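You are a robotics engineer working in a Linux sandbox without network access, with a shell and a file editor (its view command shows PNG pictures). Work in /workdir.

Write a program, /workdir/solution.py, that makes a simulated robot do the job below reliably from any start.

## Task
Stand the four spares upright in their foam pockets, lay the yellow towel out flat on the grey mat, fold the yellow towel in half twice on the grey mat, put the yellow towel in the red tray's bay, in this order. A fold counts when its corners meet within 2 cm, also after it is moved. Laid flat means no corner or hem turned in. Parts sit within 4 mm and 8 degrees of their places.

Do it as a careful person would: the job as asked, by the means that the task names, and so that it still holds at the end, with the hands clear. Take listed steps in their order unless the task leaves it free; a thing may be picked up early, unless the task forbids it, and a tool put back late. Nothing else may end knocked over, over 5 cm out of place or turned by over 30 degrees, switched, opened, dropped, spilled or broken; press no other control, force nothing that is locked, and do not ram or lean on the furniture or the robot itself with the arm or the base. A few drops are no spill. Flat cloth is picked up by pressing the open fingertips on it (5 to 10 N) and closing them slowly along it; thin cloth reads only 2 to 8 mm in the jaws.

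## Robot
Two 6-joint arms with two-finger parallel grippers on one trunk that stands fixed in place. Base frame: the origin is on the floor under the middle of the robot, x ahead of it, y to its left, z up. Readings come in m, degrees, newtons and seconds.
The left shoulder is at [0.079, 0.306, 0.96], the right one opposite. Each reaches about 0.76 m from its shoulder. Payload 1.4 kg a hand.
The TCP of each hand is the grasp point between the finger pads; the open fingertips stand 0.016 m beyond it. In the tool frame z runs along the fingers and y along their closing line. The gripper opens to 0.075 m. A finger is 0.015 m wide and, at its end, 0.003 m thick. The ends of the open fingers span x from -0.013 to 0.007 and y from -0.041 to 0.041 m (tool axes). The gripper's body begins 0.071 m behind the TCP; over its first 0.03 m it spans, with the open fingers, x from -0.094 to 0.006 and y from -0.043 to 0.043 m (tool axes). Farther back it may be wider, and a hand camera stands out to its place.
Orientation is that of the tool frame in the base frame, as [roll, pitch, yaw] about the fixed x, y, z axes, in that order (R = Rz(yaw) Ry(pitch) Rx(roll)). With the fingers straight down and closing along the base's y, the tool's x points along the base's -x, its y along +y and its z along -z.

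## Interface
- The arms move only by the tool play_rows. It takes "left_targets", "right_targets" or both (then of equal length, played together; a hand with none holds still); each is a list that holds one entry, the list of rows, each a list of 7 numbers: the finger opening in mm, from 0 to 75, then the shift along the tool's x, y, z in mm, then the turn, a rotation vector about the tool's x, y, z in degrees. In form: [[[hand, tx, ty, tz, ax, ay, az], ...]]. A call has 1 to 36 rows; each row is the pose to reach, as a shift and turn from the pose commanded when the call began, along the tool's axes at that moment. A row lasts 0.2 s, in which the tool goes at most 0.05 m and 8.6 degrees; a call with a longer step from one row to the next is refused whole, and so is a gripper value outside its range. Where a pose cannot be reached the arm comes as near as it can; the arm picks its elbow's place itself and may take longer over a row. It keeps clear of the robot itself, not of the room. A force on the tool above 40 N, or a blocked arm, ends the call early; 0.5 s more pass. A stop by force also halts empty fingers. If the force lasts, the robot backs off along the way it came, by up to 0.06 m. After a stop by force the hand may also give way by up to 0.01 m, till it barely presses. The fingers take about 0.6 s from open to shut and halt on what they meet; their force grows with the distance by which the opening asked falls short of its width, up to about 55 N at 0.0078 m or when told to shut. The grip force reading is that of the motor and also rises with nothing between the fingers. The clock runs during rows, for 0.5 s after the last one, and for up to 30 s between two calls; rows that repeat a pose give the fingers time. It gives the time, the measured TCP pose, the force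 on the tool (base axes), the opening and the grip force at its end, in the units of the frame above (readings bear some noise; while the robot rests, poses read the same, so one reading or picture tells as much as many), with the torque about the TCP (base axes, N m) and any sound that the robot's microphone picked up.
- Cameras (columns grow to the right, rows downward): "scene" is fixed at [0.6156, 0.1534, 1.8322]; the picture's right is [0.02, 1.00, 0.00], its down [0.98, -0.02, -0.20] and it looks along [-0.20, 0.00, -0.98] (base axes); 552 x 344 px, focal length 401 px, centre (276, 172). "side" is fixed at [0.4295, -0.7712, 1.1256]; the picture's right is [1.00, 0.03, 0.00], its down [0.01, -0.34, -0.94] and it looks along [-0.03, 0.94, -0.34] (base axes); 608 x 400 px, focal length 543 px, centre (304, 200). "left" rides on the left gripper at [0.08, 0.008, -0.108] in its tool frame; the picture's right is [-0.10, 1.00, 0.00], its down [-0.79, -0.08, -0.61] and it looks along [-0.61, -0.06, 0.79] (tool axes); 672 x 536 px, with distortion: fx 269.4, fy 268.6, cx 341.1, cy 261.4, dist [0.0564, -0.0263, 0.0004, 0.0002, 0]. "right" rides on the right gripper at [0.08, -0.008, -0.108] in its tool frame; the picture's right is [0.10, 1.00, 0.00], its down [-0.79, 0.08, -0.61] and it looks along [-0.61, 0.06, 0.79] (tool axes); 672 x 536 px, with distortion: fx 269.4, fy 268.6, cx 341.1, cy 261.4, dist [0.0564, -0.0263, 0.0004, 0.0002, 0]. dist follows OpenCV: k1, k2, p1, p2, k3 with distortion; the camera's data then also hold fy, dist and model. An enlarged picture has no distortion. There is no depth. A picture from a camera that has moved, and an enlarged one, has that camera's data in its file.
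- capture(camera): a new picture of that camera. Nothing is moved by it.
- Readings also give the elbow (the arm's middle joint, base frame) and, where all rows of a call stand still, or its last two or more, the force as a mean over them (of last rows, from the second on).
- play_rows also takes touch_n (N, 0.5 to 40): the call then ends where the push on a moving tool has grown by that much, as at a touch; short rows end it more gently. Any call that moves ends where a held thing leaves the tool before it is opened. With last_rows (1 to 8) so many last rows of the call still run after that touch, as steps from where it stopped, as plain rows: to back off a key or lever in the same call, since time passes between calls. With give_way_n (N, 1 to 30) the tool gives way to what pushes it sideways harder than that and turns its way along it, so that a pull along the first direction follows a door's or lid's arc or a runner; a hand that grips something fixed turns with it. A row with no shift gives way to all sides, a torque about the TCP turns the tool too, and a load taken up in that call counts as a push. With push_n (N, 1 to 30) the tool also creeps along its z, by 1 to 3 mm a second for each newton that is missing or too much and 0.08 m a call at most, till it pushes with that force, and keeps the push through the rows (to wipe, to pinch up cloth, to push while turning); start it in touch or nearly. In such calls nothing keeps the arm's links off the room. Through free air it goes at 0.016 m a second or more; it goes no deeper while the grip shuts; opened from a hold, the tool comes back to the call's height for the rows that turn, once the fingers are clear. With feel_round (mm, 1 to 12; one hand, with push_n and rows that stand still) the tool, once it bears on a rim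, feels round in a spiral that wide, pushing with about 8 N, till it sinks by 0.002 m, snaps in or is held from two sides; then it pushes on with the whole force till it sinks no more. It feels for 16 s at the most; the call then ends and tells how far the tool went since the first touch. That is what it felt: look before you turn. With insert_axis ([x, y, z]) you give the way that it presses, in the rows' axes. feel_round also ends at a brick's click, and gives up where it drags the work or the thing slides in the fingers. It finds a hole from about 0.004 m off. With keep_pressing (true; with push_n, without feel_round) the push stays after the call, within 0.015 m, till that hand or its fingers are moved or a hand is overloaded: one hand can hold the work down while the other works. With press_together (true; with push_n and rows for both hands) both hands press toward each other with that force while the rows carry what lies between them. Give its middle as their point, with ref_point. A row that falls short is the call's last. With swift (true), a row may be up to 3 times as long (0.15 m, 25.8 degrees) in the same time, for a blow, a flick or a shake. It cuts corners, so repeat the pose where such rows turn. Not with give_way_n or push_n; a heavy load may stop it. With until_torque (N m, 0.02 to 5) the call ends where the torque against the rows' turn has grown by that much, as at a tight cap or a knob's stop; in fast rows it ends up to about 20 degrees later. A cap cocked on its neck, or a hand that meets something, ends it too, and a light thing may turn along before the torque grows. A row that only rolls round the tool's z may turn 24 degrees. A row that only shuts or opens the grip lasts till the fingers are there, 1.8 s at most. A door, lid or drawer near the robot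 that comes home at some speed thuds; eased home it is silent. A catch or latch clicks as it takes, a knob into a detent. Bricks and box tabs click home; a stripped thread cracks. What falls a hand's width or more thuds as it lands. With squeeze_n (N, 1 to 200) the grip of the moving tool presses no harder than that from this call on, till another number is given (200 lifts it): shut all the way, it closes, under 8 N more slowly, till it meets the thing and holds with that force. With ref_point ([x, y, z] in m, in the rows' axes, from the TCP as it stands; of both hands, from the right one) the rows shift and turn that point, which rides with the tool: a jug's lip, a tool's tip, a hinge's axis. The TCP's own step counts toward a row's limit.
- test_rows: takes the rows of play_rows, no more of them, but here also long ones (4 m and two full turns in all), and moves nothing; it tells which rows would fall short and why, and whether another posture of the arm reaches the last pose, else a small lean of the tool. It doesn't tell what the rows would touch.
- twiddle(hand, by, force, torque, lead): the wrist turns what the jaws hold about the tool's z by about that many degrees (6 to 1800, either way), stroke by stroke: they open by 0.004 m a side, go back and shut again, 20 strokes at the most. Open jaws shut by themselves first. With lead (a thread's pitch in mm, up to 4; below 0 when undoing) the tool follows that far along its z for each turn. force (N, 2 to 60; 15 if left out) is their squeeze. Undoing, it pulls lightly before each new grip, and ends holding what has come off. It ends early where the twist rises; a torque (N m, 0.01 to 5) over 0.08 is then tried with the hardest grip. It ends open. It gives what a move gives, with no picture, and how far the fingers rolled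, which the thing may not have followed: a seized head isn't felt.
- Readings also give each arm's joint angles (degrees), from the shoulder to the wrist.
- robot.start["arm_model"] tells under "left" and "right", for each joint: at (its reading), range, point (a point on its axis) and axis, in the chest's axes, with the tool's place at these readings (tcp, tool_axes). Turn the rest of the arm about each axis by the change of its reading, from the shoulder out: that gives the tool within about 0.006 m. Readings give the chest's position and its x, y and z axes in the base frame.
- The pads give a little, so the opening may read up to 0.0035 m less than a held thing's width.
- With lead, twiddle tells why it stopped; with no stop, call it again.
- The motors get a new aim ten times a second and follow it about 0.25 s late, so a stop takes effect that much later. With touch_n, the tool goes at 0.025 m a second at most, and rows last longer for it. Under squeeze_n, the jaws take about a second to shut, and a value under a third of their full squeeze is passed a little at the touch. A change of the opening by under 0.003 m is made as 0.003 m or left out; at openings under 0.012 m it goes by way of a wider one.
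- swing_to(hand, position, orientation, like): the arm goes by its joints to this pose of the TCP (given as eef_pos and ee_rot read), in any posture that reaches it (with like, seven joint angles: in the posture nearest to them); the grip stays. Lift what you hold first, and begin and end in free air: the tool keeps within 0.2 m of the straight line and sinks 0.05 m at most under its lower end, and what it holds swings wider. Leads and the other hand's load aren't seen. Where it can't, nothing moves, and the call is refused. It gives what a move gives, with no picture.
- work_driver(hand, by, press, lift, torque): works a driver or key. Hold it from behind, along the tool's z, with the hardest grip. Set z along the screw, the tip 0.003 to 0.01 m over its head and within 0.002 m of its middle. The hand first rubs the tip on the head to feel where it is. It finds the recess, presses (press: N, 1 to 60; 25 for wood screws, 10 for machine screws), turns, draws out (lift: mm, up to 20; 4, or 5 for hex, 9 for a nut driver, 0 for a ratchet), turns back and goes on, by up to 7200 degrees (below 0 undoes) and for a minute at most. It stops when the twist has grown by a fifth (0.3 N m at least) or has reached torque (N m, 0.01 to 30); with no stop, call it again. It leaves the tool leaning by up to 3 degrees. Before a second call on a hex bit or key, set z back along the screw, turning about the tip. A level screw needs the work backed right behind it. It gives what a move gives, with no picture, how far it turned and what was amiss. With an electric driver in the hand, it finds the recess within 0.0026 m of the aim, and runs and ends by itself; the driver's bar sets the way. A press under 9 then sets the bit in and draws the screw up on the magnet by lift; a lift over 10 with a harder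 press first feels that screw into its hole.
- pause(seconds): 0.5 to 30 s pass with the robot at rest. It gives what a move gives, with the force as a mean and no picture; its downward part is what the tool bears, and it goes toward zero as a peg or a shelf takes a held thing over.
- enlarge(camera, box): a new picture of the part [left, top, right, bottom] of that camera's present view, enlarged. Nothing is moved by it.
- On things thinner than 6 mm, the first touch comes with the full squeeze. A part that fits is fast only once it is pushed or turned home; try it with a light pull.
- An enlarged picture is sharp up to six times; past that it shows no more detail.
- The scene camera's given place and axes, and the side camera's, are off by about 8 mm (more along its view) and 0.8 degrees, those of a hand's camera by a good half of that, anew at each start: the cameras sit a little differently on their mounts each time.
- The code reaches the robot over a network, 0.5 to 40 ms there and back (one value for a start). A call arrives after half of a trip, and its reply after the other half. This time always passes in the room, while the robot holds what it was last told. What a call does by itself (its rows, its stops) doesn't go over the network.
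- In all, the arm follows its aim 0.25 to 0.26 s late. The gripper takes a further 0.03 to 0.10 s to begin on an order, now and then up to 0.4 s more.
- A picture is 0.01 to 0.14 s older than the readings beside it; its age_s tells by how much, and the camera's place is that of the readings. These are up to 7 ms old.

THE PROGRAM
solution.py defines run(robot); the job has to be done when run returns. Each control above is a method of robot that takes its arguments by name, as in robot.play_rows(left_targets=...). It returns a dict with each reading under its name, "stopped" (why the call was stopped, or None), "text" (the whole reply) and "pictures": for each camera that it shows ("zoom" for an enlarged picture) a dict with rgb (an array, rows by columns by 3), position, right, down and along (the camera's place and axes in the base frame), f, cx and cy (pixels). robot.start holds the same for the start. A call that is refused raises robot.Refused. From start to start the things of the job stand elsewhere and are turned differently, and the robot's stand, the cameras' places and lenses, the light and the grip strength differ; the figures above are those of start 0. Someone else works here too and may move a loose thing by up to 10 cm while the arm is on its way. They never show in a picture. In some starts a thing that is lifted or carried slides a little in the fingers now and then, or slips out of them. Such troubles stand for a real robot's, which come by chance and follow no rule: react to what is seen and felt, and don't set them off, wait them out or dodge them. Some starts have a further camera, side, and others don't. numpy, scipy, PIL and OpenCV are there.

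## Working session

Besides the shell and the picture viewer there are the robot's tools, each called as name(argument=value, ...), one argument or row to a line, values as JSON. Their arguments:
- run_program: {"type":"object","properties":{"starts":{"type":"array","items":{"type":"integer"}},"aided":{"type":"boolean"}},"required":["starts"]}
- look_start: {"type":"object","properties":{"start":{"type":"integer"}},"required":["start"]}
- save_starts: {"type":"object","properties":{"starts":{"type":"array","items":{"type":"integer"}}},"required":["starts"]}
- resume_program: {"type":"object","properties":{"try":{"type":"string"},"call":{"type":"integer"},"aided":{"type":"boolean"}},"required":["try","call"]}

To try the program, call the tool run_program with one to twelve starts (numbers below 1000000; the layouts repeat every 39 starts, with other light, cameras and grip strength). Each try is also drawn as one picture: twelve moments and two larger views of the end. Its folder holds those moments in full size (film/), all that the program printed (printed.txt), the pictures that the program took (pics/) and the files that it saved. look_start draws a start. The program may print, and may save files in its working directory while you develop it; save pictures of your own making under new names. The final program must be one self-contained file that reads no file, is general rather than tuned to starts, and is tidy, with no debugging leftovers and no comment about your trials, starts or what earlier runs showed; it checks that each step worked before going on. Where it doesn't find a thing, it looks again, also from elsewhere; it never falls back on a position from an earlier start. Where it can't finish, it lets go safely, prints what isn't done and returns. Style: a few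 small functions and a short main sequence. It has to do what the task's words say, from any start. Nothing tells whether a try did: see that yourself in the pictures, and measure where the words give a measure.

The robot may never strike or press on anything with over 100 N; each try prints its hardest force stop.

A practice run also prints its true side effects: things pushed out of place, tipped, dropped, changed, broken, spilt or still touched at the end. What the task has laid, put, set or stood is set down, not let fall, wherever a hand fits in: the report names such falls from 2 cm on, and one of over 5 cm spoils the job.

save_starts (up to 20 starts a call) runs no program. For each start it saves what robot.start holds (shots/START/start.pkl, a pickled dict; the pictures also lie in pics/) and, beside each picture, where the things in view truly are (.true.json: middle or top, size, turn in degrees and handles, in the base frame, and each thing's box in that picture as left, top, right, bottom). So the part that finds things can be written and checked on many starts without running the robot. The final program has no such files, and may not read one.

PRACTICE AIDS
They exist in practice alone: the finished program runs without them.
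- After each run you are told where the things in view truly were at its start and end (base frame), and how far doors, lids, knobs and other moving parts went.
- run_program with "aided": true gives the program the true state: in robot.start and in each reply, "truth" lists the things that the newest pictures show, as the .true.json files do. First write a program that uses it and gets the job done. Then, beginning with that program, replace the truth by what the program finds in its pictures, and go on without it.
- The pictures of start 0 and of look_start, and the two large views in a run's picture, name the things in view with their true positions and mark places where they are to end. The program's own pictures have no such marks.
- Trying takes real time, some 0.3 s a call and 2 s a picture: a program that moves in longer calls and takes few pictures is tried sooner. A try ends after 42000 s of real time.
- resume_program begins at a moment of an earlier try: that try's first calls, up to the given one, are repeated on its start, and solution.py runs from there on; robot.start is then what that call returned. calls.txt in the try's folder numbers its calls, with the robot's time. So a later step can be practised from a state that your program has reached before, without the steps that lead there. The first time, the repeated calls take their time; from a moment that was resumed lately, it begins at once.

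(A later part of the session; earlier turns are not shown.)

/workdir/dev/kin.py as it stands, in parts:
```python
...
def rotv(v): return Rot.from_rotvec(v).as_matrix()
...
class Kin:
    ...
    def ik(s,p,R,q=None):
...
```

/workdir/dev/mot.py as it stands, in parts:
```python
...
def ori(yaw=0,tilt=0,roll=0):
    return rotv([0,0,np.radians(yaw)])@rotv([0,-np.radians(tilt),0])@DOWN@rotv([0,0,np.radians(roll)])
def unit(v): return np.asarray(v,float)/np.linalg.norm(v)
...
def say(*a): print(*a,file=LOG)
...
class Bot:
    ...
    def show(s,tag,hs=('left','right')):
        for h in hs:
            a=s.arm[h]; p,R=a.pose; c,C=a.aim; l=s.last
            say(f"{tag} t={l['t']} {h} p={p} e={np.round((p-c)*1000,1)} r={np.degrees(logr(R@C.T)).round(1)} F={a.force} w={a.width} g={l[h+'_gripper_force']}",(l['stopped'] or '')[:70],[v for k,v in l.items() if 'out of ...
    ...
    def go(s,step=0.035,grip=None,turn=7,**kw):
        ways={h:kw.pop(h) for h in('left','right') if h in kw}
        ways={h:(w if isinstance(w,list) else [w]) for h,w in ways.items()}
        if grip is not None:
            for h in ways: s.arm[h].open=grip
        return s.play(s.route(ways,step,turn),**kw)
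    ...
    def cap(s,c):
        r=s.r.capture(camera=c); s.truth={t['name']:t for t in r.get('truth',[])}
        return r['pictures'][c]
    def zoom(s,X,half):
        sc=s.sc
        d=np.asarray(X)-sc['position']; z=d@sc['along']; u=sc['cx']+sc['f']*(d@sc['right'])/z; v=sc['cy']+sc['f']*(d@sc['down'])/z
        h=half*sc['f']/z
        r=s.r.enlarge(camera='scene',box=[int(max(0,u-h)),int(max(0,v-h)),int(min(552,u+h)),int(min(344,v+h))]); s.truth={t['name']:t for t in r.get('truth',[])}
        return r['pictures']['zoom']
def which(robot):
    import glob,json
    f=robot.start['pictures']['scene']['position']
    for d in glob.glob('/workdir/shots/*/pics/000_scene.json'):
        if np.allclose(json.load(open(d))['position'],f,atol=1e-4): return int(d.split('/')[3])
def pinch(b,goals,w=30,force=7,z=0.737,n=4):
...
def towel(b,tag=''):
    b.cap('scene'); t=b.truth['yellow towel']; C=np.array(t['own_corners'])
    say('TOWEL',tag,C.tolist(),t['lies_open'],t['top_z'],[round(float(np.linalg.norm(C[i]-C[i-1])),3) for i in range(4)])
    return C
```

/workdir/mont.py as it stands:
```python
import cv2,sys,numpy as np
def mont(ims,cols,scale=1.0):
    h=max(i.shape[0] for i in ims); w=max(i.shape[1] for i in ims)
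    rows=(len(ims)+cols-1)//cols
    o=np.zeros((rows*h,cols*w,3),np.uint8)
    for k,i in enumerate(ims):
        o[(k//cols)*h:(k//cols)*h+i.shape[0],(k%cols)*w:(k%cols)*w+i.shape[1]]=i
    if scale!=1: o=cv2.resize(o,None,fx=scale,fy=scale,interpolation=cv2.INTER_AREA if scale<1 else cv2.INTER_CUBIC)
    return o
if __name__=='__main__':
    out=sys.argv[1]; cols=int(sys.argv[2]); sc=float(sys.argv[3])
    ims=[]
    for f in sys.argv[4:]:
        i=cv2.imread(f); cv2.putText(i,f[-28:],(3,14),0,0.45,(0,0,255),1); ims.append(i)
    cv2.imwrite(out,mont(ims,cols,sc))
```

```bash
cd /workdir; cut -c1-170 runs/007_start1/log.txt; for k in 9 12 19 5; do echo == $k; grep -vE "^(up|TOWEL)" runs/007_start$k/log.txt | head -14| cut -c1-150; done | grep -E "==|press|shut|lift"; python3 mont.py v/a.png 4 0.55 $(for k in 9 12 19 5; do ls runs/007_start$k/pics/*_right.png | sed -n 2,3p; done) $(for k in 12 5; do ls runs/007_start$k/pics/*_left.png | sed -n 2,3p; done)
```

```text
over t=3.4 right p=[ 0.2983 -0.0222  0.7658] e=[-1.7 -2.2 -2.2] r=[-0.6  0.4  0.4] F=[0.8 0.6 1.2] w=0.0304 g=0.1  
  fix t=4.1 right p=[ 0.3018 -0.0208  0.765 ] e=[ 1.8 -0.8 -3. ] r=[-0. -0.  0.] F=[ 1.8  1.9 -1.4] w=0.0304 g=0.0  
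  fix t=4.9 right p=[ 0.3002 -0.0201  0.7681] e=[ 0.2 -0.1  0.1] r=[ 0.1 -0.1 -0.1] F=[ 3.   3.5 -2.1] w=0.0304 g=0.0  
down t=5.7 right p=[ 0.2992 -0.0202  0.7611] e=[-0.8 -0.2  0.1] r=[ 0.   0.  -0.1] F=[-0.4 -1.3  1.3] w=0.0304 g=0.0  
down t=6.5 right p=[ 0.2999 -0.0226  0.7542] e=[-0.1 -2.6 -1.8] r=[-0.4  0.3  0. ] F=[-2.2 -1.1  1. ] w=0.0304 g=0.1  
down t=7.2 right p=[ 0.2997 -0.0205  0.7538] e=[-0.3 -0.5  0.8] r=[-0.1  0.1  0.3] F=[0.2 0.  3.7] w=0.0301 g=0.0  
press2 t=8.4 right p=[ 0.2998 -0.0206  0.7535] e=[-0.2 -0.6  0.5] r=[-0.1 -0.   0.1] F=[-0.01 -2.15  5.78] w=0.0301 g=0.1  
press5 t=9.5 right p=[ 0.2996 -0.0203  0.7533] e=[-0.4 -0.3  0.3] r=[-0.2  0.1  0.1] F=[-1.69 -2.99  8.24] w=0.0301 g=0.0  
press8 t=10.6 right p=[ 0.3004 -0.0216  0.7533] e=[ 0.4 -1.6  0.3] r=[-0.1  0.1 -0.1] F=[ 2.41  1.53 12.21] w=0.0301 g=0.0  
press12 t=11.8 right p=[ 0.2992 -0.0206  0.7526] e=[-0.8 -0.6 -0.4] r=[-0.2  0.1  0.1] F=[ 1.11  0.08 15.85] w=0.0301 g=0.1  
up t=13.1 right p=[ 0.3063 -0.0153  0.8557] e=[6.3 4.7 2.7] r=[ 1.7 -1.4 -0.3] F=[-0.4 -1.  -1.5] w=0.0304 g=0.1  
over t=15.8 right p=[ 0.5694 -0.0267  0.7632] e=[-4.  -3.2 -2.9] r=[-0.5  1.2 -0.5] F=[0.3 0.6 1. ] w=0.0304 g=0.1  
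  fix t=16.7 right p=[ 0.572  -0.0218  0.7657] e=[-1.4  1.7 -0.4] r=[0.1 0.2 0.1] F=[ 4.1  3.4 -1. ] w=0.0304 g=0.0  
  fix t=17.5 right p=[ 0.5747 -0.0248  0.7657] e=[ 1.3 -1.3 -0.4] r=[-0.  -0.1  0.1] F=[ 3.6  2.1 -0.8] w=0.0304 g=0.0  
  fix t=18.2 right p=[ 0.57   -0.0242  0.7624] e=[-3.4 -0.7 -3.7] r=[-0.3  0.5  0.1] F=[ 5.7  2.9 -1.2] w=0.0304 g=0.2  
down t=18.9 right p=[ 0.5732 -0.0251  0.7626] e=[-0.2 -1.6  3.5] r=[-0.1  0.3 -0.2] F=[-7.7 -3.8  1.3] w=0.0304 g=0.1  
down t=19.9 right p=[ 0.5724 -0.0218  0.7547] e=[-1.   1.7  0.6] r=[ 0.  -0.1  0.2] F=[-0.1  0.   1.1] w=0.0304 g=0.1  
down t=20.6 right p=[ 0.574  -0.0244  0.7532] e=[ 0.6 -0.9  2.1] r=[ 0.   0.  -0.1] F=[-7.4 -3.3  3.3] w=0.0304 g=0.4  
press2 t=21.7 right p=[ 0.5717 -0.0222  0.7523] e=[-1.7  1.3  1.2] r=[-0.   0.1  0.2] F=[-0.3  -0.55  5.46] w=0.0301 g=0.0  
press5 t=22.9 right p=[ 0.5732 -0.025   0.7519] e=[-0.2 -1.5  0.8] r=[-0.1  0.2 -0.1] F=[-7.3  -3.71  8.51] w=0.0304 g=0.2  
press8 t=24.0 right p=[ 0.5713 -0.0225  0.7509] e=[-2.1  1.  -0.2] r=[-0.2  0.4  0.2] F=[-7.37 -4.28 11.82] w=0.0301 g=0.0  
press12 t=25.1 right p=[ 0.5723 -0.0254  0.751 ] e=[-1.1 -1.9 -0.1] r=[-0.3  0.5 -0.2] F=[ 1.02  0.38 13.13] w=0.0301 g=0.1  
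up t=26.6 right p=[ 0.583  -0.0175  0.8579] e=[9.6 6.  6.8] r=[ 1.2 -2.5  0.3] F=[ 0.  -0.1 -0.6] w=0.0304 g=0.0  
== 9
press t=6.0 right p=[ 0.3552 -0.0198  0.7553] e=[ 1.2 -0.8 -0.7] r=[-0.  -0.1 -0.1] F=[ 0.6  0.8 10. ] w=0.0304 g=0.1  
shut t=7.8 right p=[ 0.3527 -0.0176  0.755 ] e=[-1.3  1.4 -1. ] r=[ 0.6  0.5 -0.6] F=[ 0.55  1.5  10.51] w=0.0 g=39.7  
lift t=8.9 right p=[ 0.3567 -0.0163  0.7882] e=[2.7 2.7 2.2] r=[ 0.1 -0.6  0.1] F=[ 0.7  0.4 -2.2] w=0.0 g=40.2  
== 12
press t=5.9 right p=[ 0.3535 -0.0193  0.7544] e=[-0.5 -0.3 -1.6] r=[-0.1  0.1  0.1] F=[ 0.  -0.4  8.8] w=0.0304 g=0.1  
shut t=12.8 right p=[ 0.3505 -0.0164  0.7541] e=[-3.5  2.6 -1.9] r=[0.6 0.7 0.6] F=[ 0.5   0.25 10.22] w=0.0 g=23.1  
lift t=13.7 right p=[ 0.354  -0.0194  0.78  ] e=[ 0.  -0.4 -6. ] r=[0.2 0.4 0.2] F=[ 0.  -0.5 -1.2] w=0.0 g=22.4  
shut t=20.5 left p=[0.3737 0.1737 0.7676] e=[-0.3 -0.3 -1.4] r=[ 0.2  0.  -0.1] F=[0.2  0.17 2.51] w=0.0026 g=58.1  
lift t=21.6 left p=[0.3817 0.1727 0.8304] e=[ 7.7 -1.3  1.4] r=[-0.7 -2.   0.2] F=[ 0.1 -0.2 -0.9] w=0.0026 g=58.4  
== 19
press t=6.0 right p=[ 0.3558 -0.0194  0.7558] e=[ 1.8 -0.4 -0.2] r=[ 0.1 -0.1 -0.2] F=[-2.6 -2.6  9. ] w=0.0304 g=0.2  
shut t=17.4 right p=[ 0.3543 -0.0171  0.756 ] e=[0.3 1.9 0. ] r=[ 0.6  0.6 -0.7] F=[-2.11 -1.7   8.88] w=0.0 g=10.6  
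lift t=18.4 right p=[ 0.3532 -0.0187  0.7812] e=[-0.8  0.3 -4.8] r=[ 0.   0.3 -0.3] F=[ 0.  -0.9 -0.5] w=0.0 g=10.5  
shut t=24.9 left p=[0.3717 0.1759 0.7658] e=[-2.3 -0.1 -3.2] r=[0.2 0.1 0.1] F=[-0.3   0.29  1.49] w=0.0 g=41.6  
lift t=26.1 left p=[0.384  0.1743 0.8298] e=[10.  -1.7  0.8] r=[-0.6 -2.2  0.2] F=[ 0.  -1.1 -0.4] w=0.0 g=42.1  
== 5
press t=6.7 right p=[0.4019 0.0294 0.756 ] e=[-0.1  0.4  0.2] r=[ 0.1 -0.1  0.2] F=[-0.6 -1.6 10.4] w=0.0297 g=0.0  
shut t=8.7 right p=[0.3973 0.0344 0.7562] e=[-4.7  5.4  0.4] r=[0.8 0.7 0.1] F=[-0.83 -1.46 11.55] w=0.0 g=38.8  
lift t=9.7 right p=[0.4013 0.0285 0.7759] e=[-0.7 -0.5 -9.9] r=[-0.5  0.4 -0.2] F=[-0.8 -1.2 -1.1] w=0.0 g=38.8  
press t=15.1 left p=[0.4228 0.2264 0.7597] e=[-1.2  0.4 -1.3] r=[-0.1  0.1  0. ] F=[ 2.  -1.3  4.8] w=0.0224 g=0.1  
shut t=21.9 left p=[0.4215 0.226  0.7581] e=[-2.5  0.  -2.9] r=[-0.3  0.2  0. ] F=[ 0.29 -0.75  5.05] w=0.0056 g=11.1  
lift t=23.6 left p=[0.4254 0.2249 0.8259] e=[ 1.4 -1.1  4.9] r=[ 0.1 -0.7 -0.2] F=[-0.5  0.3 -2.3] w=0.0024 g=56.6  
```

View /workdir/v/a.png

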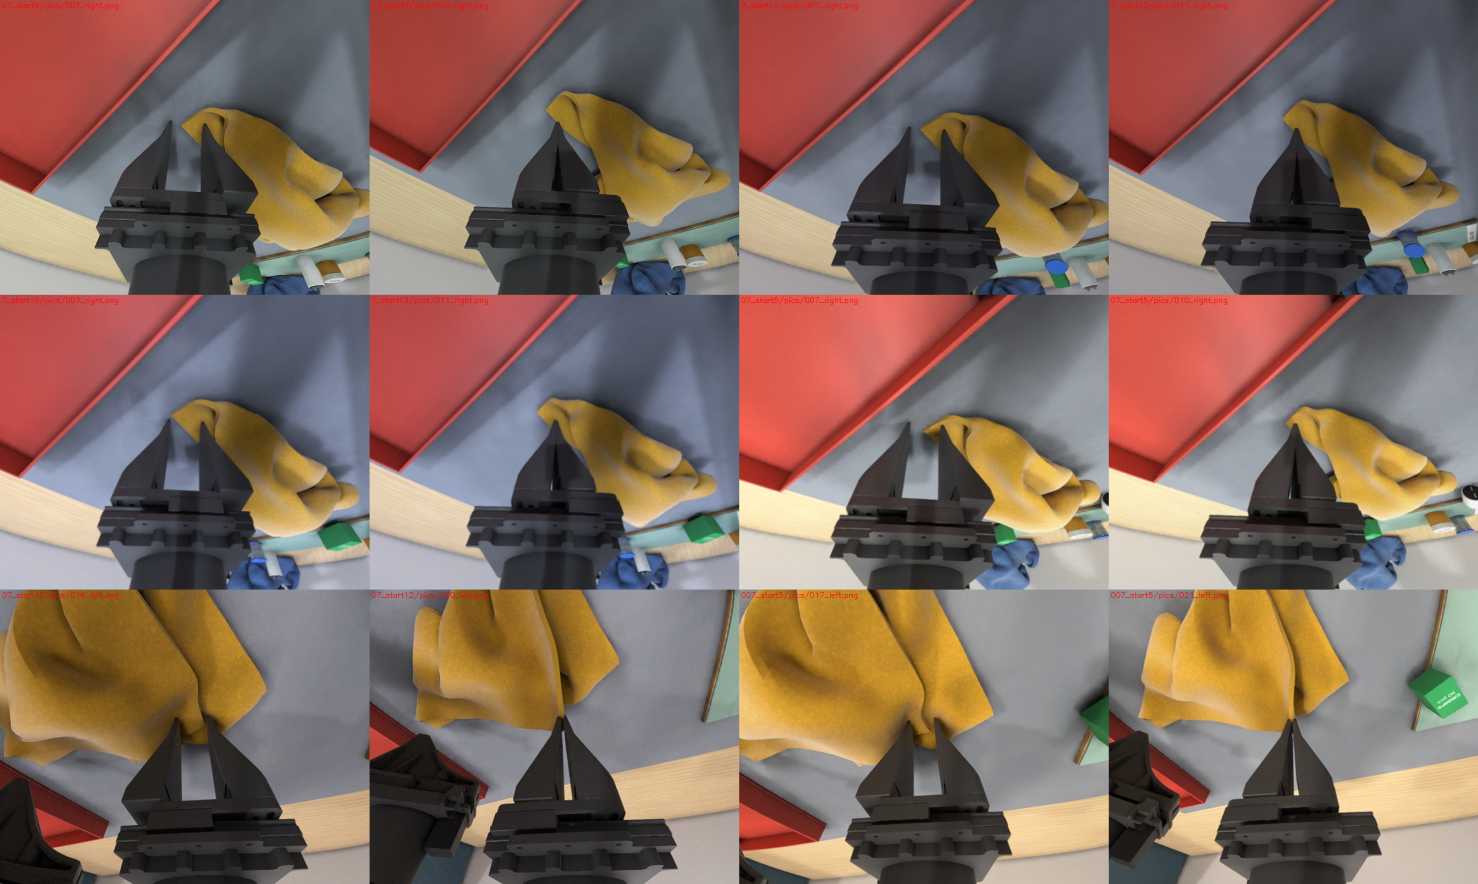

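```bash
cd /workdir; cat >> dev/mot.py <<'E'
def az(a): return np.array([np.cos(np.radians(a)),np.sin(np.radians(a)),0])
def across(y,tilt):
    y=unit(y); return rotv(-y*np.radians(tilt))@np.c_[np.cross(y,-UP),y,-UP]
def seed(A,p):
    b=np.arctan2(p[1]-A.pt[0][1],p[0]-A.pt[0][0])*A.ax[0][2]
    return np.r_[b,np.radians([45,80,50,90,0])]
def can(A,p,R,elbow=30):
    q,e=A.ik(np.asarray(p,float),R,seed(A,p))
    return e<5e-4 and q[2]>np.radians(elbow) and np.all(q>A.rng[:,0]+0.05) and np.all(q<A.rng[:,1]-0.05), q
def best(A,p,y,tmin=0):
    for t in range(tmin,46,3):
        c=[]
        for s in (1,-1):
            for tt in {t,-t}:
                R=across(s*np.asarray(y),tt); ok,q=can(A,np.asarray(p)-0.016*R[:,2],R)
                ok2,_=can(A,np.asarray(p)+[0,0,0.05]-0.016*R[:,2],R,15)
                if ok and ok2: c.append((abs(q[5])-tt*0.01,tt,R))
        if c: 
            c.sort(key=lambda x:x[0]); say('best',A.side,np.round(p,3),'tilt',c[0][1],'roll',round(np.degrees(c[0][0]))); return c[0][2]
    raise RuntimeError('no reach')
E
cat > solution.py <<'E'
import sys; sys.path.insert(0,'/workdir/dev')
from mot import *
def run(robot):
    b=Bot(robot); T=dict(b.truth); k=which(robot)
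    t0=time.time(); L,Rr=b.arm['left'],b.arm['right']
    C=np.array(T['yellow towel']['own_corners']); M=np.array(T['grey mat']['top'])
    b.go(left=([0.25,0.42,0.92],ori(0,10)),right=([0.30,-0.1,0.90],ori(30,5)))
    off,yd,w,f={9:([-0.012,0.024,0],95,30,5),12:([-0.014,0.019,0],95,22,5),19:([-0.016,0.016,0],45,26,5),1:([-0.013,0.028,0],95,40,5),
              3:([-0.017,0.017,0],135,26,5),4:([-0.012,0.024,0],95,30,2)}[k]
    p=C[2]+off
    pinch(b,{'right':(p,best(Rr,p,az(yd)))},w,force=f,n=2)
    b.go(right=(Rr.aim[0]+[0,0,0.03],None)); b.show('lift',['right']); b.cap('right')
    if Rr.width<0.0008: return
    if k in (9,4):
        b.go(right=([M[0]-0.03,0.08,1.18],ori(45,60))); b.show('up'); b.cap('side'); towel(b); b.cap('right')
        b.go(left=([0.25,0.32,0.98],ori(-65,50)));b.cap('left')
        b.go(left=([0.25,0.45,0.95],ori(0,10)))
        b.go(right=[([M[0]-0.03,0.24,1.15],ori(55,65)),([M[0]-0.03,-0.06,0.77],ori(35,10))]); b.cap('side'); towel(b); b.zoom([M[0]-0.03,0.1,0.735],0.22)
    else:
        C=towel(b)
        pinch(b,{'left':(C[3]+[-0.004,-0.010,0],ori(-20,0))},25,force=0,z=0.750,n=1)
        b.go(left=(L.aim[0]+[0,0,0.06],None)); b.show('lift',['left']); b.cap('left'); towel(b)
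        y=M[1]-0.02; x=M[0]+0.1
        b.go(left=([x,y+0.115,1.06],ori(-20,50)),right=([x,y-0.115,1.06],ori(30,50))); b.show('up'); b.cap('side'); towel(b); b.cap('left');b.cap('right')
        b.go(left=([x,y+0.13,1.06],None),right=([x,y-0.13,1.06],None)); b.show('up'); towel(b)
        x=M[0]-0.17
        b.go(left=([x,y+0.13,0.765],ori(-20,10)),right=([x,y-0.13,0.765],ori(30,10))); b.show('down'); b.cap('side'); towel(b); b.zoom([x+0.15,y,0.735],0.22)
    say(time.time()-t0)
E
```

```text
(no output)
```

run_program(
  starts=[9,12,19,1,3,4],
  aided=true,
)

```text
start 9: the program ran to its end; ended at 9 s after 9 calls; force stops 0; side effects: none; picture: runs/008_start9/film.png
truly, at the start (base frame, m): small solder reel middle [0.246, 0.474, 0.761], turned 13.0 degrees; flux jar middle [0.343, 0.463, 0.761], turned 143.0 degrees; crimp box middle [0.494, 0.369, 0.76], turned 7.0 degrees; white run capacitor middle [0.373, 0.39, 0.772], turned -50.0 degrees; yellow towel middle [0.326, 0.121, 0.758], its own corners [[0.342, 0.208, 0.738], [0.399, 0.115, 0.739], [0.362, -0.029, 0.738], [0.378, 0.184, 0.765]], 26% lying open; grey mat top [0.39, 0.135, 0.735], turned -90.0 degrees; red tray's bay top [0.407, -0.195, 0.739], turned -90.0 degrees; narrow spares board middle [0.339, 0.429, 0.739], turned -89.0 degrees; red call-out tray middle [0.365, -0.195, 0.75], turned -90.0 degrees
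truly, at the end (base frame, m): small solder reel middle [0.246, 0.474, 0.761], turned 13.0 degrees; flux jar middle [0.343, 0.463, 0.761], turned 143.0 degrees; crimp box middle [0.494, 0.369, 0.76], turned 7.0 degrees; white run capacitor middle [0.373, 0.39, 0.772], turned -50.0 degrees; yellow towel middle [0.326, 0.12, 0.757], its own corners [[0.342, 0.208, 0.738], [0.399, 0.115, 0.739], [0.36, -0.032, 0.738], [0.378, 0.184, 0.765]], 26% lying open; grey mat top [0.39, 0.135, 0.735], turned -90.0 degrees; red tray's bay top [0.407, -0.195, 0.739], turned -90.0 degrees; red call-out tray middle [0.365, -0.195, 0.75], turned -90.0 degrees; narrow spares board middle [0.339, 0.429, 0.739], turned -89.0 degrees; blue t-shirt middle [0.526, 0.617, 0.781], its own corners (two of the hem, then the upper outer ends) [[0.569, 0.715, 0.737], [0.55, 0.683, 0.736], [0.486, 0.714, 0.766], [0.5, 0.713, 0.739]], the middle of its top edge [0.505, 0.558, 0.814], 12% lying open

start 12: the program ran to its end; ended at 13 s after 9 calls; force stops 0; side effects: none; picture: runs/008_start12/film.png
truly, at the start (base frame, m): small solder reel middle [0.329, 0.34, 0.757], turned 164.0 degrees; flux jar middle [0.217, 0.479, 0.761], turned 115.0 degrees; crimp box middle [0.342, 0.489, 0.758], turned 3.0 degrees; white run capacitor middle [0.292, 0.424, 0.772], turned -178.0 degrees; yellow towel middle [0.326, 0.121, 0.758], its own corners [[0.342, 0.208, 0.738], [0.399, 0.115, 0.739], [0.362, -0.029, 0.738], [0.378, 0.184, 0.765]], 26% lying open; grey mat top [0.39, 0.135, 0.735], turned -90.0 degrees; red tray's bay top [0.407, -0.195, 0.739], turned -90.0 degrees; narrow spares board middle [0.363, 0.417, 0.739], turned -91.0 degrees; red call-out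 tray middle [0.365, -0.195, 0.75], turned -90.0 degrees; blue t-shirt middle [0.526, 0.617, 0.781], its own corners (two of the hem, then the upper outer ends) [[0.569, 0.715, 0.737], [0.55, 0.683, 0.736], [0.486, 0.714, 0.766], [0.5, 0.713, 0.739]], the middle of its top edge [0.505, 0.558, 0.814], 12% lying open
truly, at the end (base frame, m): small solder reel middle [0.329, 0.34, 0.757], turned 164.0 degrees; flux jar middle [0.217, 0.479, 0.761], turned 115.0 degrees; crimp box middle [0.342, 0.489, 0.758], turned 3.0 degrees; white run capacitor middle [0.292, 0.424, 0.772], turned -178.0 degrees; yellow towel middle [0.326, 0.12, 0.757], its own corners [[0.342, 0.208, 0.738], [0.399, 0.115, 0.739], [0.358, -0.031, 0.738], [0.378, 0.184, 0.765]], 26% lying open; grey mat top [0.39, 0.135, 0.735], turned -90.0 degrees; red tray's bay top [0.407, -0.195, 0.739], turned -90.0 degrees; red call-out tray middle [0.365, -0.195, 0.75], turned -90.0 degrees; narrow spares board middle [0.363, 0.417, 0.739], turned -91.0 degrees; blue t-shirt middle [0.526, 0.617, 0.781], its own corners (two of the hem, then the upper outer ends) [[0.569, 0.715, 0.737], [0.55, 0.683, 0.736], [0.486, 0.714, 0.766], [0.5, 0.713, 0.739]], the middle of its top edge [0.505, 0.558, 0.814], 12% lying open

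start 19: the program ran to its end; ended at 11 s after 9 calls; force stops 0; side effects: none; picture: runs/008_start19/film.png
truly, at the start (base frame, m): small solder reel middle [0.441, 0.374, 0.761], turned -160.0 degrees; flux jar middle [0.205, 0.498, 0.757], turned 9.0 degrees; crimp box middle [0.275, 0.359, 0.76], turned 126.0 degrees; white run capacitor middle [0.436, 0.461, 0.772], turned -180.0 degrees; yellow towel middle [0.326, 0.121, 0.758], its own corners [[0.342, 0.208, 0.738], [0.399, 0.115, 0.739], [0.362, -0.029, 0.738], [0.378, 0.184, 0.765]], 26% lying open; grey mat top [0.39, 0.135, 0.735], turned -90.0 degrees; red tray's bay top [0.407, -0.195, 0.739], turned -90.0 degrees; narrow spares board middle [0.344, 0.423, 0.739], turned -88.0 degrees; red call-out tray middle [0.365, -0.195, 0.75], turned -90.0 degrees; blue t-shirt middle [0.526, 0.617, 0.781], its own corners (two of the hem, then the upper outer ends) [[0.569, 0.715, 0.737], [0.55, 0.683, 0.736], [0.486, 0.714, 0.766], [0.5, 0.713, 0.739]], the middle of its top edge [0.505, 0.558, 0.814], 12% lying open
truly, at the end (base frame, m): small solder reel middle [0.441, 0.374, 0.761], turned -160.0 degrees; flux jar middle [0.205, 0.498, 0.757], turned 9.0 degrees; crimp box middle [0.275, 0.359, 0.76], turned 126.0 degrees; white run capacitor middle [0.436, 0.461, 0.772], turned -180.0 degrees; yellow towel middle [0.326, 0.121, 0.757], its own corners [[0.342, 0.208, 0.738], [0.399, 0.115, 0.739], [0.364, -0.028, 0.738], [0.378, 0.184, 0.765]], 26% lying open; grey mat top [0.39, 0.135, 0.735], turned -90.0 degrees; red tray's bay top [0.407, -0.195, 0.739], turned -90.0 degrees; red call-out tray middle [0.365, -0.195, 0.75], turned -90.0 degrees; narrow spares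 board middle [0.344, 0.423, 0.739], turned -88.0 degrees; blue t-shirt middle [0.526, 0.617, 0.781], its own corners (two of the hem, then the upper outer ends) [[0.569, 0.715, 0.737], [0.55, 0.683, 0.736], [0.486, 0.714, 0.766], [0.5, 0.713, 0.739]], the middle of its top edge [0.505, 0.558, 0.814], 12% lying open

start 1: the program ran to its end; ended at 13 s after 9 calls; force stops 0; side effects: none; picture: runs/008_start1/film.png
truly, at the start (base frame, m): small solder reel middle [0.298, 0.396, 0.761], turned -142.0 degrees; flux jar middle [0.591, 0.357, 0.757], turned -177.0 degrees; crimp box middle [0.485, 0.395, 0.76], turned -100.0 degrees; white run capacitor middle [0.586, 0.46, 0.772], turned -178.0 degrees; yellow towel middle [0.426, 0.121, 0.758], its own corners [[0.442, 0.208, 0.738], [0.499, 0.115, 0.739], [0.462, -0.029, 0.738], [0.478, 0.184, 0.765]], 26% lying open; grey mat top [0.49, 0.135, 0.735], turned -90.0 degrees; red tray's bay top [0.507, -0.195, 0.739], turned -90.0 degrees; red call-out tray middle [0.465, -0.195, 0.75], turned -90.0 degrees; narrow spares board middle [0.445, 0.432, 0.739], turned -88.0 degrees
truly, at the end (base frame, m): small solder reel middle [0.298, 0.396, 0.761], turned -142.0 degrees; flux jar middle [0.591, 0.357, 0.757], turned -177.0 degrees; crimp box middle [0.485, 0.395, 0.76], turned -100.0 degrees; white run capacitor middle [0.586, 0.46, 0.772], turned -178.0 degrees; yellow towel middle [0.427, 0.117, 0.756], its own corners [[0.442, 0.208, 0.738], [0.499, 0.115, 0.739], [0.463, -0.04, 0.738], [0.48, 0.179, 0.766]], 27% lying open; grey mat top [0.49, 0.135, 0.735], turned -90.0 degrees; red tray's bay top [0.507, -0.195, 0.739], turned -90.0 degrees; red call-out tray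 middle [0.465, -0.195, 0.75], turned -90.0 degrees; narrow spares board middle [0.445, 0.432, 0.739], turned -88.0 degrees; blue t-shirt middle [0.626, 0.617, 0.781], its own corners (two of the hem, then the upper outer ends) [[0.669, 0.715, 0.737], [0.65, 0.683, 0.736], [0.586, 0.714, 0.766], [0.6, 0.713, 0.739]], the middle of its top edge [0.605, 0.558, 0.814], 12% lying open

start 3: the program ran to its end; ended at 10 s after 9 calls; force stops 0; side effects: none; picture: runs/008_start3/film.png
truly, at the start (base frame, m): small solder reel middle [0.539, 0.468, 0.761], turned -106.0 degrees; flux jar middle [0.553, 0.398, 0.761], turned -51.0 degrees; crimp box middle [0.297, 0.384, 0.76], turned 148.0 degrees; white run capacitor middle [0.492, 0.336, 0.75], turned 5.0 degrees; yellow towel middle [0.426, 0.121, 0.758], its own corners [[0.442, 0.208, 0.738], [0.499, 0.115, 0.739], [0.462, -0.029, 0.738], [0.478, 0.184, 0.765]], 26% lying open; grey mat top [0.49, 0.135, 0.735], turned -90.0 degrees; red tray's bay top [0.507, -0.195, 0.739], turned -90.0 degrees; red call-out tray middle [0.465, -0.195, 0.75], turned -90.0 degrees; narrow spares board middle [0.441, 0.432, 0.739], turned -89.0 degrees
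truly, at the end (base frame, m): small solder reel middle [0.539, 0.468, 0.761], turned -106.0 degrees; flux jar middle [0.553, 0.398, 0.761], turned -51.0 degrees; crimp box middle [0.297, 0.384, 0.76], turned 148.0 degrees; white run capacitor middle [0.492, 0.336, 0.75], turned 5.0 degrees; yellow towel middle [0.426, 0.12, 0.757], its own corners [[0.442, 0.208, 0.738], [0.499, 0.115, 0.739], [0.47, -0.029, 0.738], [0.478, 0.184, 0.765]], 26% lying open; grey mat top [0.49, 0.135, 0.735], turned -90.0 degrees; red tray's bay top [0.507, -0.195, 0.739], turned -90.0 degrees; red call-out tray middle [0.465, -0.195, 0.75], turned -90.0 degrees; narrow spares board middle [0.441, 0.432, 0.739], turned -89.0 degrees

start 4: the program ran to its end; ended at 9 s after 9 calls; force stops 0; side effects: none; picture: runs/008_start4/film.png
truly, at the start (base frame, m): small solder reel middle [0.53, 0.345, 0.758], turned -34.0 degrees; flux jar middle [0.271, 0.464, 0.757], turned 104.0 degrees; crimp box middle [0.321, 0.373, 0.76], turned -99.0 degrees; white run capacitor middle [0.334, 0.48, 0.772], turned -112.0 degrees; yellow towel middle [0.426, 0.121, 0.758], its own corners [[0.442, 0.208, 0.738], [0.499, 0.115, 0.739], [0.462, -0.029, 0.738], [0.478, 0.184, 0.765]], 26% lying open; grey mat top [0.49, 0.135, 0.735], turned -90.0 degrees; red tray's bay top [0.507, -0.195, 0.739], turned -90.0 degrees; narrow spares board middle [0.445, 0.42, 0.739], turned -90.0 degrees; red call-out tray middle [0.465, -0.195, 0.75], turned -90.0 degrees
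truly, at the end (base frame, m): small solder reel middle [0.53, 0.345, 0.758], turned -34.0 degrees; flux jar middle [0.271, 0.464, 0.757], turned 104.0 degrees; crimp box middle [0.321, 0.373, 0.76], turned -99.0 degrees; white run capacitor middle [0.334, 0.48, 0.772], turned -112.0 degrees; yellow towel middle [0.426, 0.12, 0.757], its own corners [[0.442, 0.208, 0.738], [0.499, 0.115, 0.739], [0.463, -0.03, 0.738], [0.478, 0.184, 0.765]], 26% lying open; grey mat top [0.49, 0.135, 0.735], turned -90.0 degrees; red tray's bay top [0.507, -0.195, 0.739], turned -90.0 degrees; red call-out tray middle [0.465, -0.195, 0.75], turned -90.0 degrees; narrow spares board middle [0.445, 0.42, 0.739], turned -90.0 degrees
```

```bash
cd /workdir; for k in 9 12 19 1 3 4; do echo == $k; grep -E "press|shut|lift|STOP" runs/008_start$k/log.txt | cut -c1-190; done; python3 - <<'E'
import cv2,glob,numpy as np
from mont import mont
ims=[]
for j in (1,2):
  for k in (9,12,19,1,3,4):
    f=sorted(glob.glob(f'runs/008_start{k}/pics/*_right.png'))[j]
    i=cv2.imread(f)[150:300,270:410]; ims.append(cv2.resize(i,None,fx=2,fy=2,interpolation=cv2.INTER_CUBIC))
cv2.imwrite('v/a.png',mont(ims,6))
E
```

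```text
== 9
press t=6.1 right p=[ 0.3492 -0.0051  0.7568] e=[-0.8 -0.1  0.8] r=[-0.3  0.2  0.1] F=[-2.1 -3.3  6.1] w=0.0304 g=0.0  
shut t=7.9 right p=[ 0.3497 -0.0036  0.756 ] e=[-0.3  1.4  0. ] r=[-0.1  0.3  0.2] F=[-1.96 -1.94  6.21] w=0.0 g=40.0  
lift t=8.8 right p=[ 0.3507 -0.0062  0.7822] e=[ 0.7 -1.2 -3.8] r=[-0.2 -0.1 -0.2] F=[-0.4 -0.3 -1.8] w=0.0 g=40.2  
== 12
press t=5.9 right p=[ 0.3487 -0.009   0.7552] e=[ 0.7  1.  -0.8] r=[ 0.  -0.3 -0. ] F=[-0.8 -1.   7.9] w=0.0218 g=0.0  
shut t=12.0 right p=[ 0.3483 -0.0086  0.7549] e=[ 0.3  1.4 -1.1] r=[ 0.1 -0.2 -0.1] F=[-0.34 -0.86  8.2 ] w=0.0 g=3.3  
STOP stopped in row 2 (right hand): the held thing left the tool; the commanded pose is now the measured one
lift t=13.3 right p=[ 0.3491 -0.0093  0.7866] e=[1.1 0.7 0.6] r=[ 0.3 -0.1 -0.2] F=[ 0.  -0.6 -1.3] w=0.0 g=0.1 stopped in row 2 (right hand): the held thing left the tool; the comma 
== 19
press t=8.2 right p=[ 0.3454 -0.0143  0.7542] e=[-0.6 -1.3 -1.8] r=[-0.2  0.2 -0.3] F=[-2.2 -3.2  5.8] w=0.0264 g=0.1  
shut t=9.8 right p=[ 0.3452 -0.0153  0.7539] e=[-0.8 -2.3 -2.1] r=[-0.4  0.4 -0.4] F=[-2.51 -2.83  5.71] w=0.0 g=41.5  
lift t=10.7 right p=[ 0.3481 -0.0094  0.7835] e=[ 2.1  3.6 -2.5] r=[ 0.3 -0.3 -0.1] F=[-0.1 -0.8 -0.9] w=0.0 g=42.0  
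== 1
press t=6.5 right p=[ 4.471e-01 -4.000e-04  7.585e-01] e=[-1.9  0.6  2.5] r=[ 0.   0.7 -0. ] F=[-5.4 -4.3  8.3] w=0.0399 g=0.1  
shut t=12.5 right p=[0.4493 0.0075 0.7579] e=[0.3 8.5 1.9] r=[ 1.5 -0.2  0. ] F=[3.05 2.3  9.96] w=0.0 g=2.1  
lift t=13.5 right p=[0.4543 0.0047 0.7897] e=[5.3 5.7 3.7] r=[ 0.8 -1.2  0. ] F=[ 3.5  3.5 -1.2] w=0.0 g=0.0  
== 3
press t=7.0 right p=[ 0.4433 -0.011   0.7563] e=[-1.7  1.   0.3] r=[-0.   0.1  0.1] F=[-2.5 -2.5  6.7] w=0.0263 g=0.0  
shut t=8.7 right p=[ 0.443  -0.0077  0.7541] e=[-2.   4.3 -1.9] r=[ 0.6  0.4 -0.2] F=[-4.34 -3.79  6.44] w=0.0 g=38.6  
lift t=9.7 right p=[ 0.4444 -0.0108  0.7795] e=[-0.6  1.2 -6.5] r=[ 0.2  0.2 -0.3] F=[ 0.9  0.3 -1.8] w=0.0 g=38.0  
== 4
press t=6.4 right p=[ 0.4473 -0.0058  0.7564] e=[-2.7 -0.8  0.4] r=[-0.3  0.3  0.3] F=[-7.1 -5.1  4. ] w=0.0301 g=0.0  
shut t=8.3 right p=[ 0.4493 -0.004   0.7562] e=[-0.7  1.   0.2] r=[0.  0.  0.4] F=[-4.13 -2.63  4.76] w=0.0 g=37.6  
lift t=9.2 right p=[ 0.453  -0.0048  0.7801] e=[ 3.   0.2 -5.9] r=[ 0.  -0.4 -0. ] F=[ 0.8  0.7 -0.6] w=0.0 g=37.1  
```

View /workdir/v/a.png

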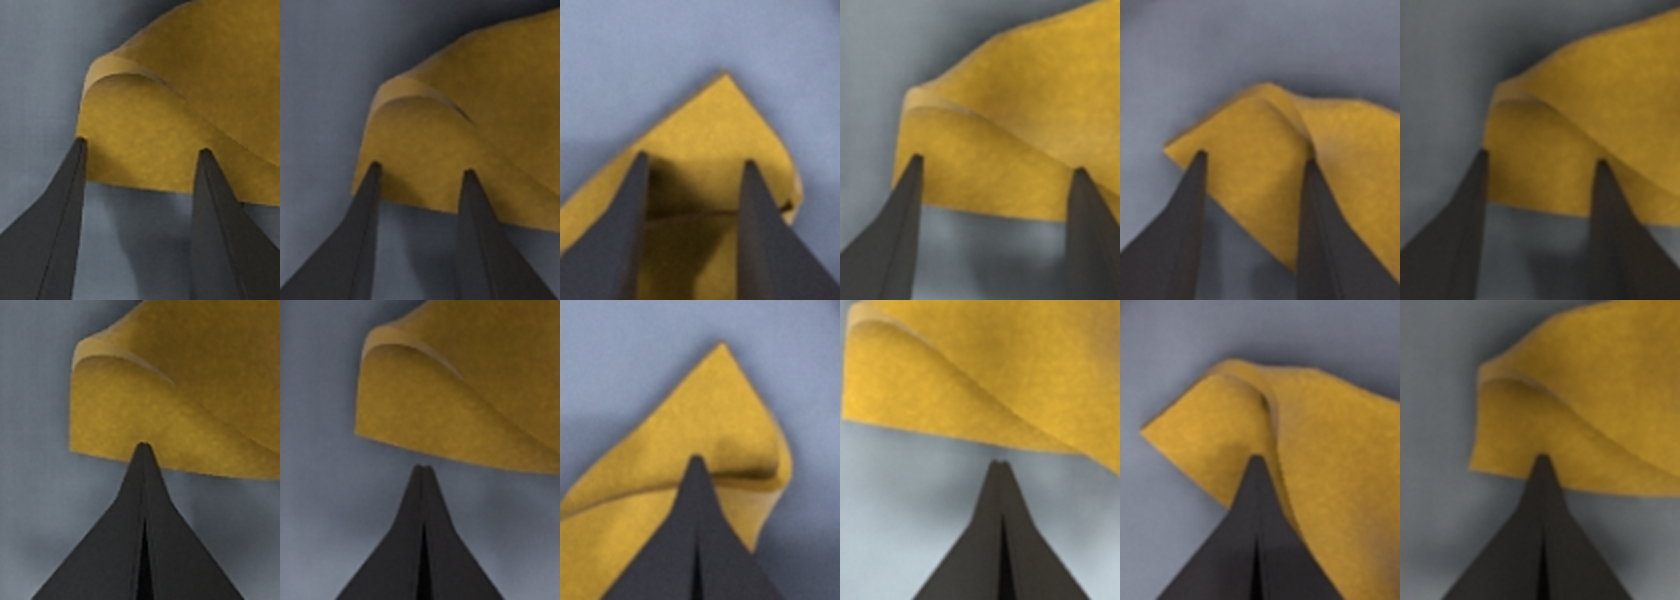

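```bash
cd /workdir/dev; cat > vis0.py <<'E'
import numpy as np, cv2, json, pickle
from scipy import ndimage as ndi
from kin import rotv, logr
class View:
    def __init__(s,pic):
        s.rgb=pic['rgb']; s.pos=np.array(pic['position'],float)
        u,_,v=np.linalg.svd(np.c_[pic['right'],pic['down'],pic['along']]); s.R=u@v
        s.f=np.array([pic['f'],pic.get('fy',pic['f'])]); s.c=np.array([pic['cx'],pic['cy']])-0.5
        s.dist=np.array(pic.get('dist',np.zeros(5)),float)
        s.log=np.log(cv2.GaussianBlur(s.rgb.astype(np.float32),(0,0),0.8)+4)
    def project(s,X,pose=None):
        pos,R=pose or (s.pos,s.R)
        P=(np.asarray(X,float)-pos)@R; z=np.maximum(P[...,2:],1e-3); n=np.clip(P[...,:2]/z,-2,2)
        x,y=n[...,0],n[...,1]; r=np.minimum(x*x+y*y,2.8); k1,k2,p1,p2,_=s.dist; g=1+k1*r+k2*r*r
        return np.stack([x*g+2*p1*x*y+p2*(r+2*x*x),y*g+p1*(r+2*y*y)+2*p2*x*y],-1)*s.f+s.c
    def rays(s,uv):
        K=np.array([[s.f[0],0,s.c[0]],[0,s.f[1],s.c[1]],[0,0,1]])
        n=cv2.undistortPoints(np.asarray(uv,float).reshape(-1,1,2),K,s.dist).reshape(-1,2)
        return np.c_[n,np.ones(len(n))]@s.R.T
    def ground(s,uv,z):
        d=s.rays(uv); return s.pos+d*((z-s.pos[2])/d[:,2])[:,None]
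    def sample(s,uv,img=None):
        img=s.log if img is None else img
        u=np.asarray(uv,np.float32); sh=u.shape[:-1]; u=u.reshape(-1,sh[-1] if len(sh)>1 else 1,2)
        return cv2.remap(img,u[...,0],u[...,1],cv2.INTER_LINEAR,borderMode=cv2.BORDER_REPLICATE).reshape(sh+img.shape[2:])
    def inside(s,uv,m=0):
        return (uv[...,0]>m)&(uv[...,1]>m)&(uv[...,0]<s.rgb.shape[1]-1-m)&(uv[...,1]<s.rgb.shape[0]-1-m)
def load(png):
    p=json.load(open(png[:-4]+'.json')); p['rgb']=cv2.imread(png)[...,::-1].copy(); return p
def truth(k):
    th={}
    for c in ('scene','left','right','side'):
        for t in json.load(open(f'/workdir/shots/{k}/pics/000_{c}.true.json'))['things']: th[t['name']]=t
    return th
E
python3 - <<'E'
from vis0 import *
np.set_printoptions(linewidth=200,suppress=True,precision=2)
out={}
for k in range(26):
    T=truth(k); M=np.array(T['grey mat']['top'])
    for c in ('scene',):
        v=View(load(f'../shots/{k}/pics/000_{c}.png'))
        def col(X):
            X=np.array(X).reshape(-1,3); uv=v.project(X); uv=uv[v.inside(uv)]
            if not len(uv): return np.full(3,np.nan)
            l=np.median(v.sample(uv),0); return np.array([l[0]-l[1],l[2]-l[1],l[1]])
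        g=np.stack(np.meshgrid(np.linspace(-1,1,7),np.linspace(-1,1,7),[0]),-1).reshape(-1,3)
        mat=col(M+[0.13,0,0]+g*[0.06,0.15,0])
        P={'wood':M+[0.28,0,0]+g*[0.03,0.2,0],'red':np.array(T["red tray's bay"]['top'])+g*0.08,'board':np.array(T['narrow spares board']['centre'])+g*[0.12,0.04,0],'towel':np.array(T['yellow towel']['centre'])+g*0.03,'foam':M+[-0.16,-0.33,0.022]+g*[0.03,0.09,0],'blue':M+[0.136,0.482,0.06]+g*0.04}
        out.setdefault('mat',[]).append(mat)
        for n,X in P.items(): out.setdefault(n,[]).append(col(X)-mat)
for n,a in out.items(): print(n,np.nanmedian(a,0),np.nanpercentile(a,10,0),np.nanpercentile(a,90,0),np.nanmin(a,0),np.nanmax(a,0))
E
```

```text
mat [-0.05  0.08  5.06] [-0.07  0.03  4.94] [-0.01  0.12  5.23] [-0.11  0.02  4.09] [0.   0.13 5.36]
wood [ 0.16 -0.28  0.24] [ 0.11 -0.3   0.21] [ 0.18 -0.25  0.29] [ 0.   -0.31  0.19] [ 0.18 -0.21  0.33]
red [ 0.9  -0.16 -0.62] [ 0.82 -0.18 -0.67] [ 0.92 -0.14 -0.54] [ 0.79 -0.19 -0.72] [ 0.94 -0.12 -0.51]
board [-0.14 -0.13 -0.01] [-0.15 -0.13 -0.13] [-0.12 -0.12  0.06] [-0.16 -0.14 -0.37] [ 0.02 -0.02  0.07]
towel [ 0.3  -1.03 -0.03] [ 0.27 -1.09 -0.08] [ 0.31 -0.95  0.01] [ 0.17 -1.14 -0.32] [ 0.32 -0.72  0.06]
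foam [ 0.04 -0.03 -0.79] [ 0.02 -0.08 -0.9 ] [0.1  0.   0.46] [ 0.01 -0.13 -0.92] [0.16 0.01 0.48]
blue [-0.25  0.31 -0.47] [-0.27  0.3  -0.55] [-0.25  0.32 -0.43] [-0.33  0.29 -0.56] [-0.24  0.35 -0.39]
```

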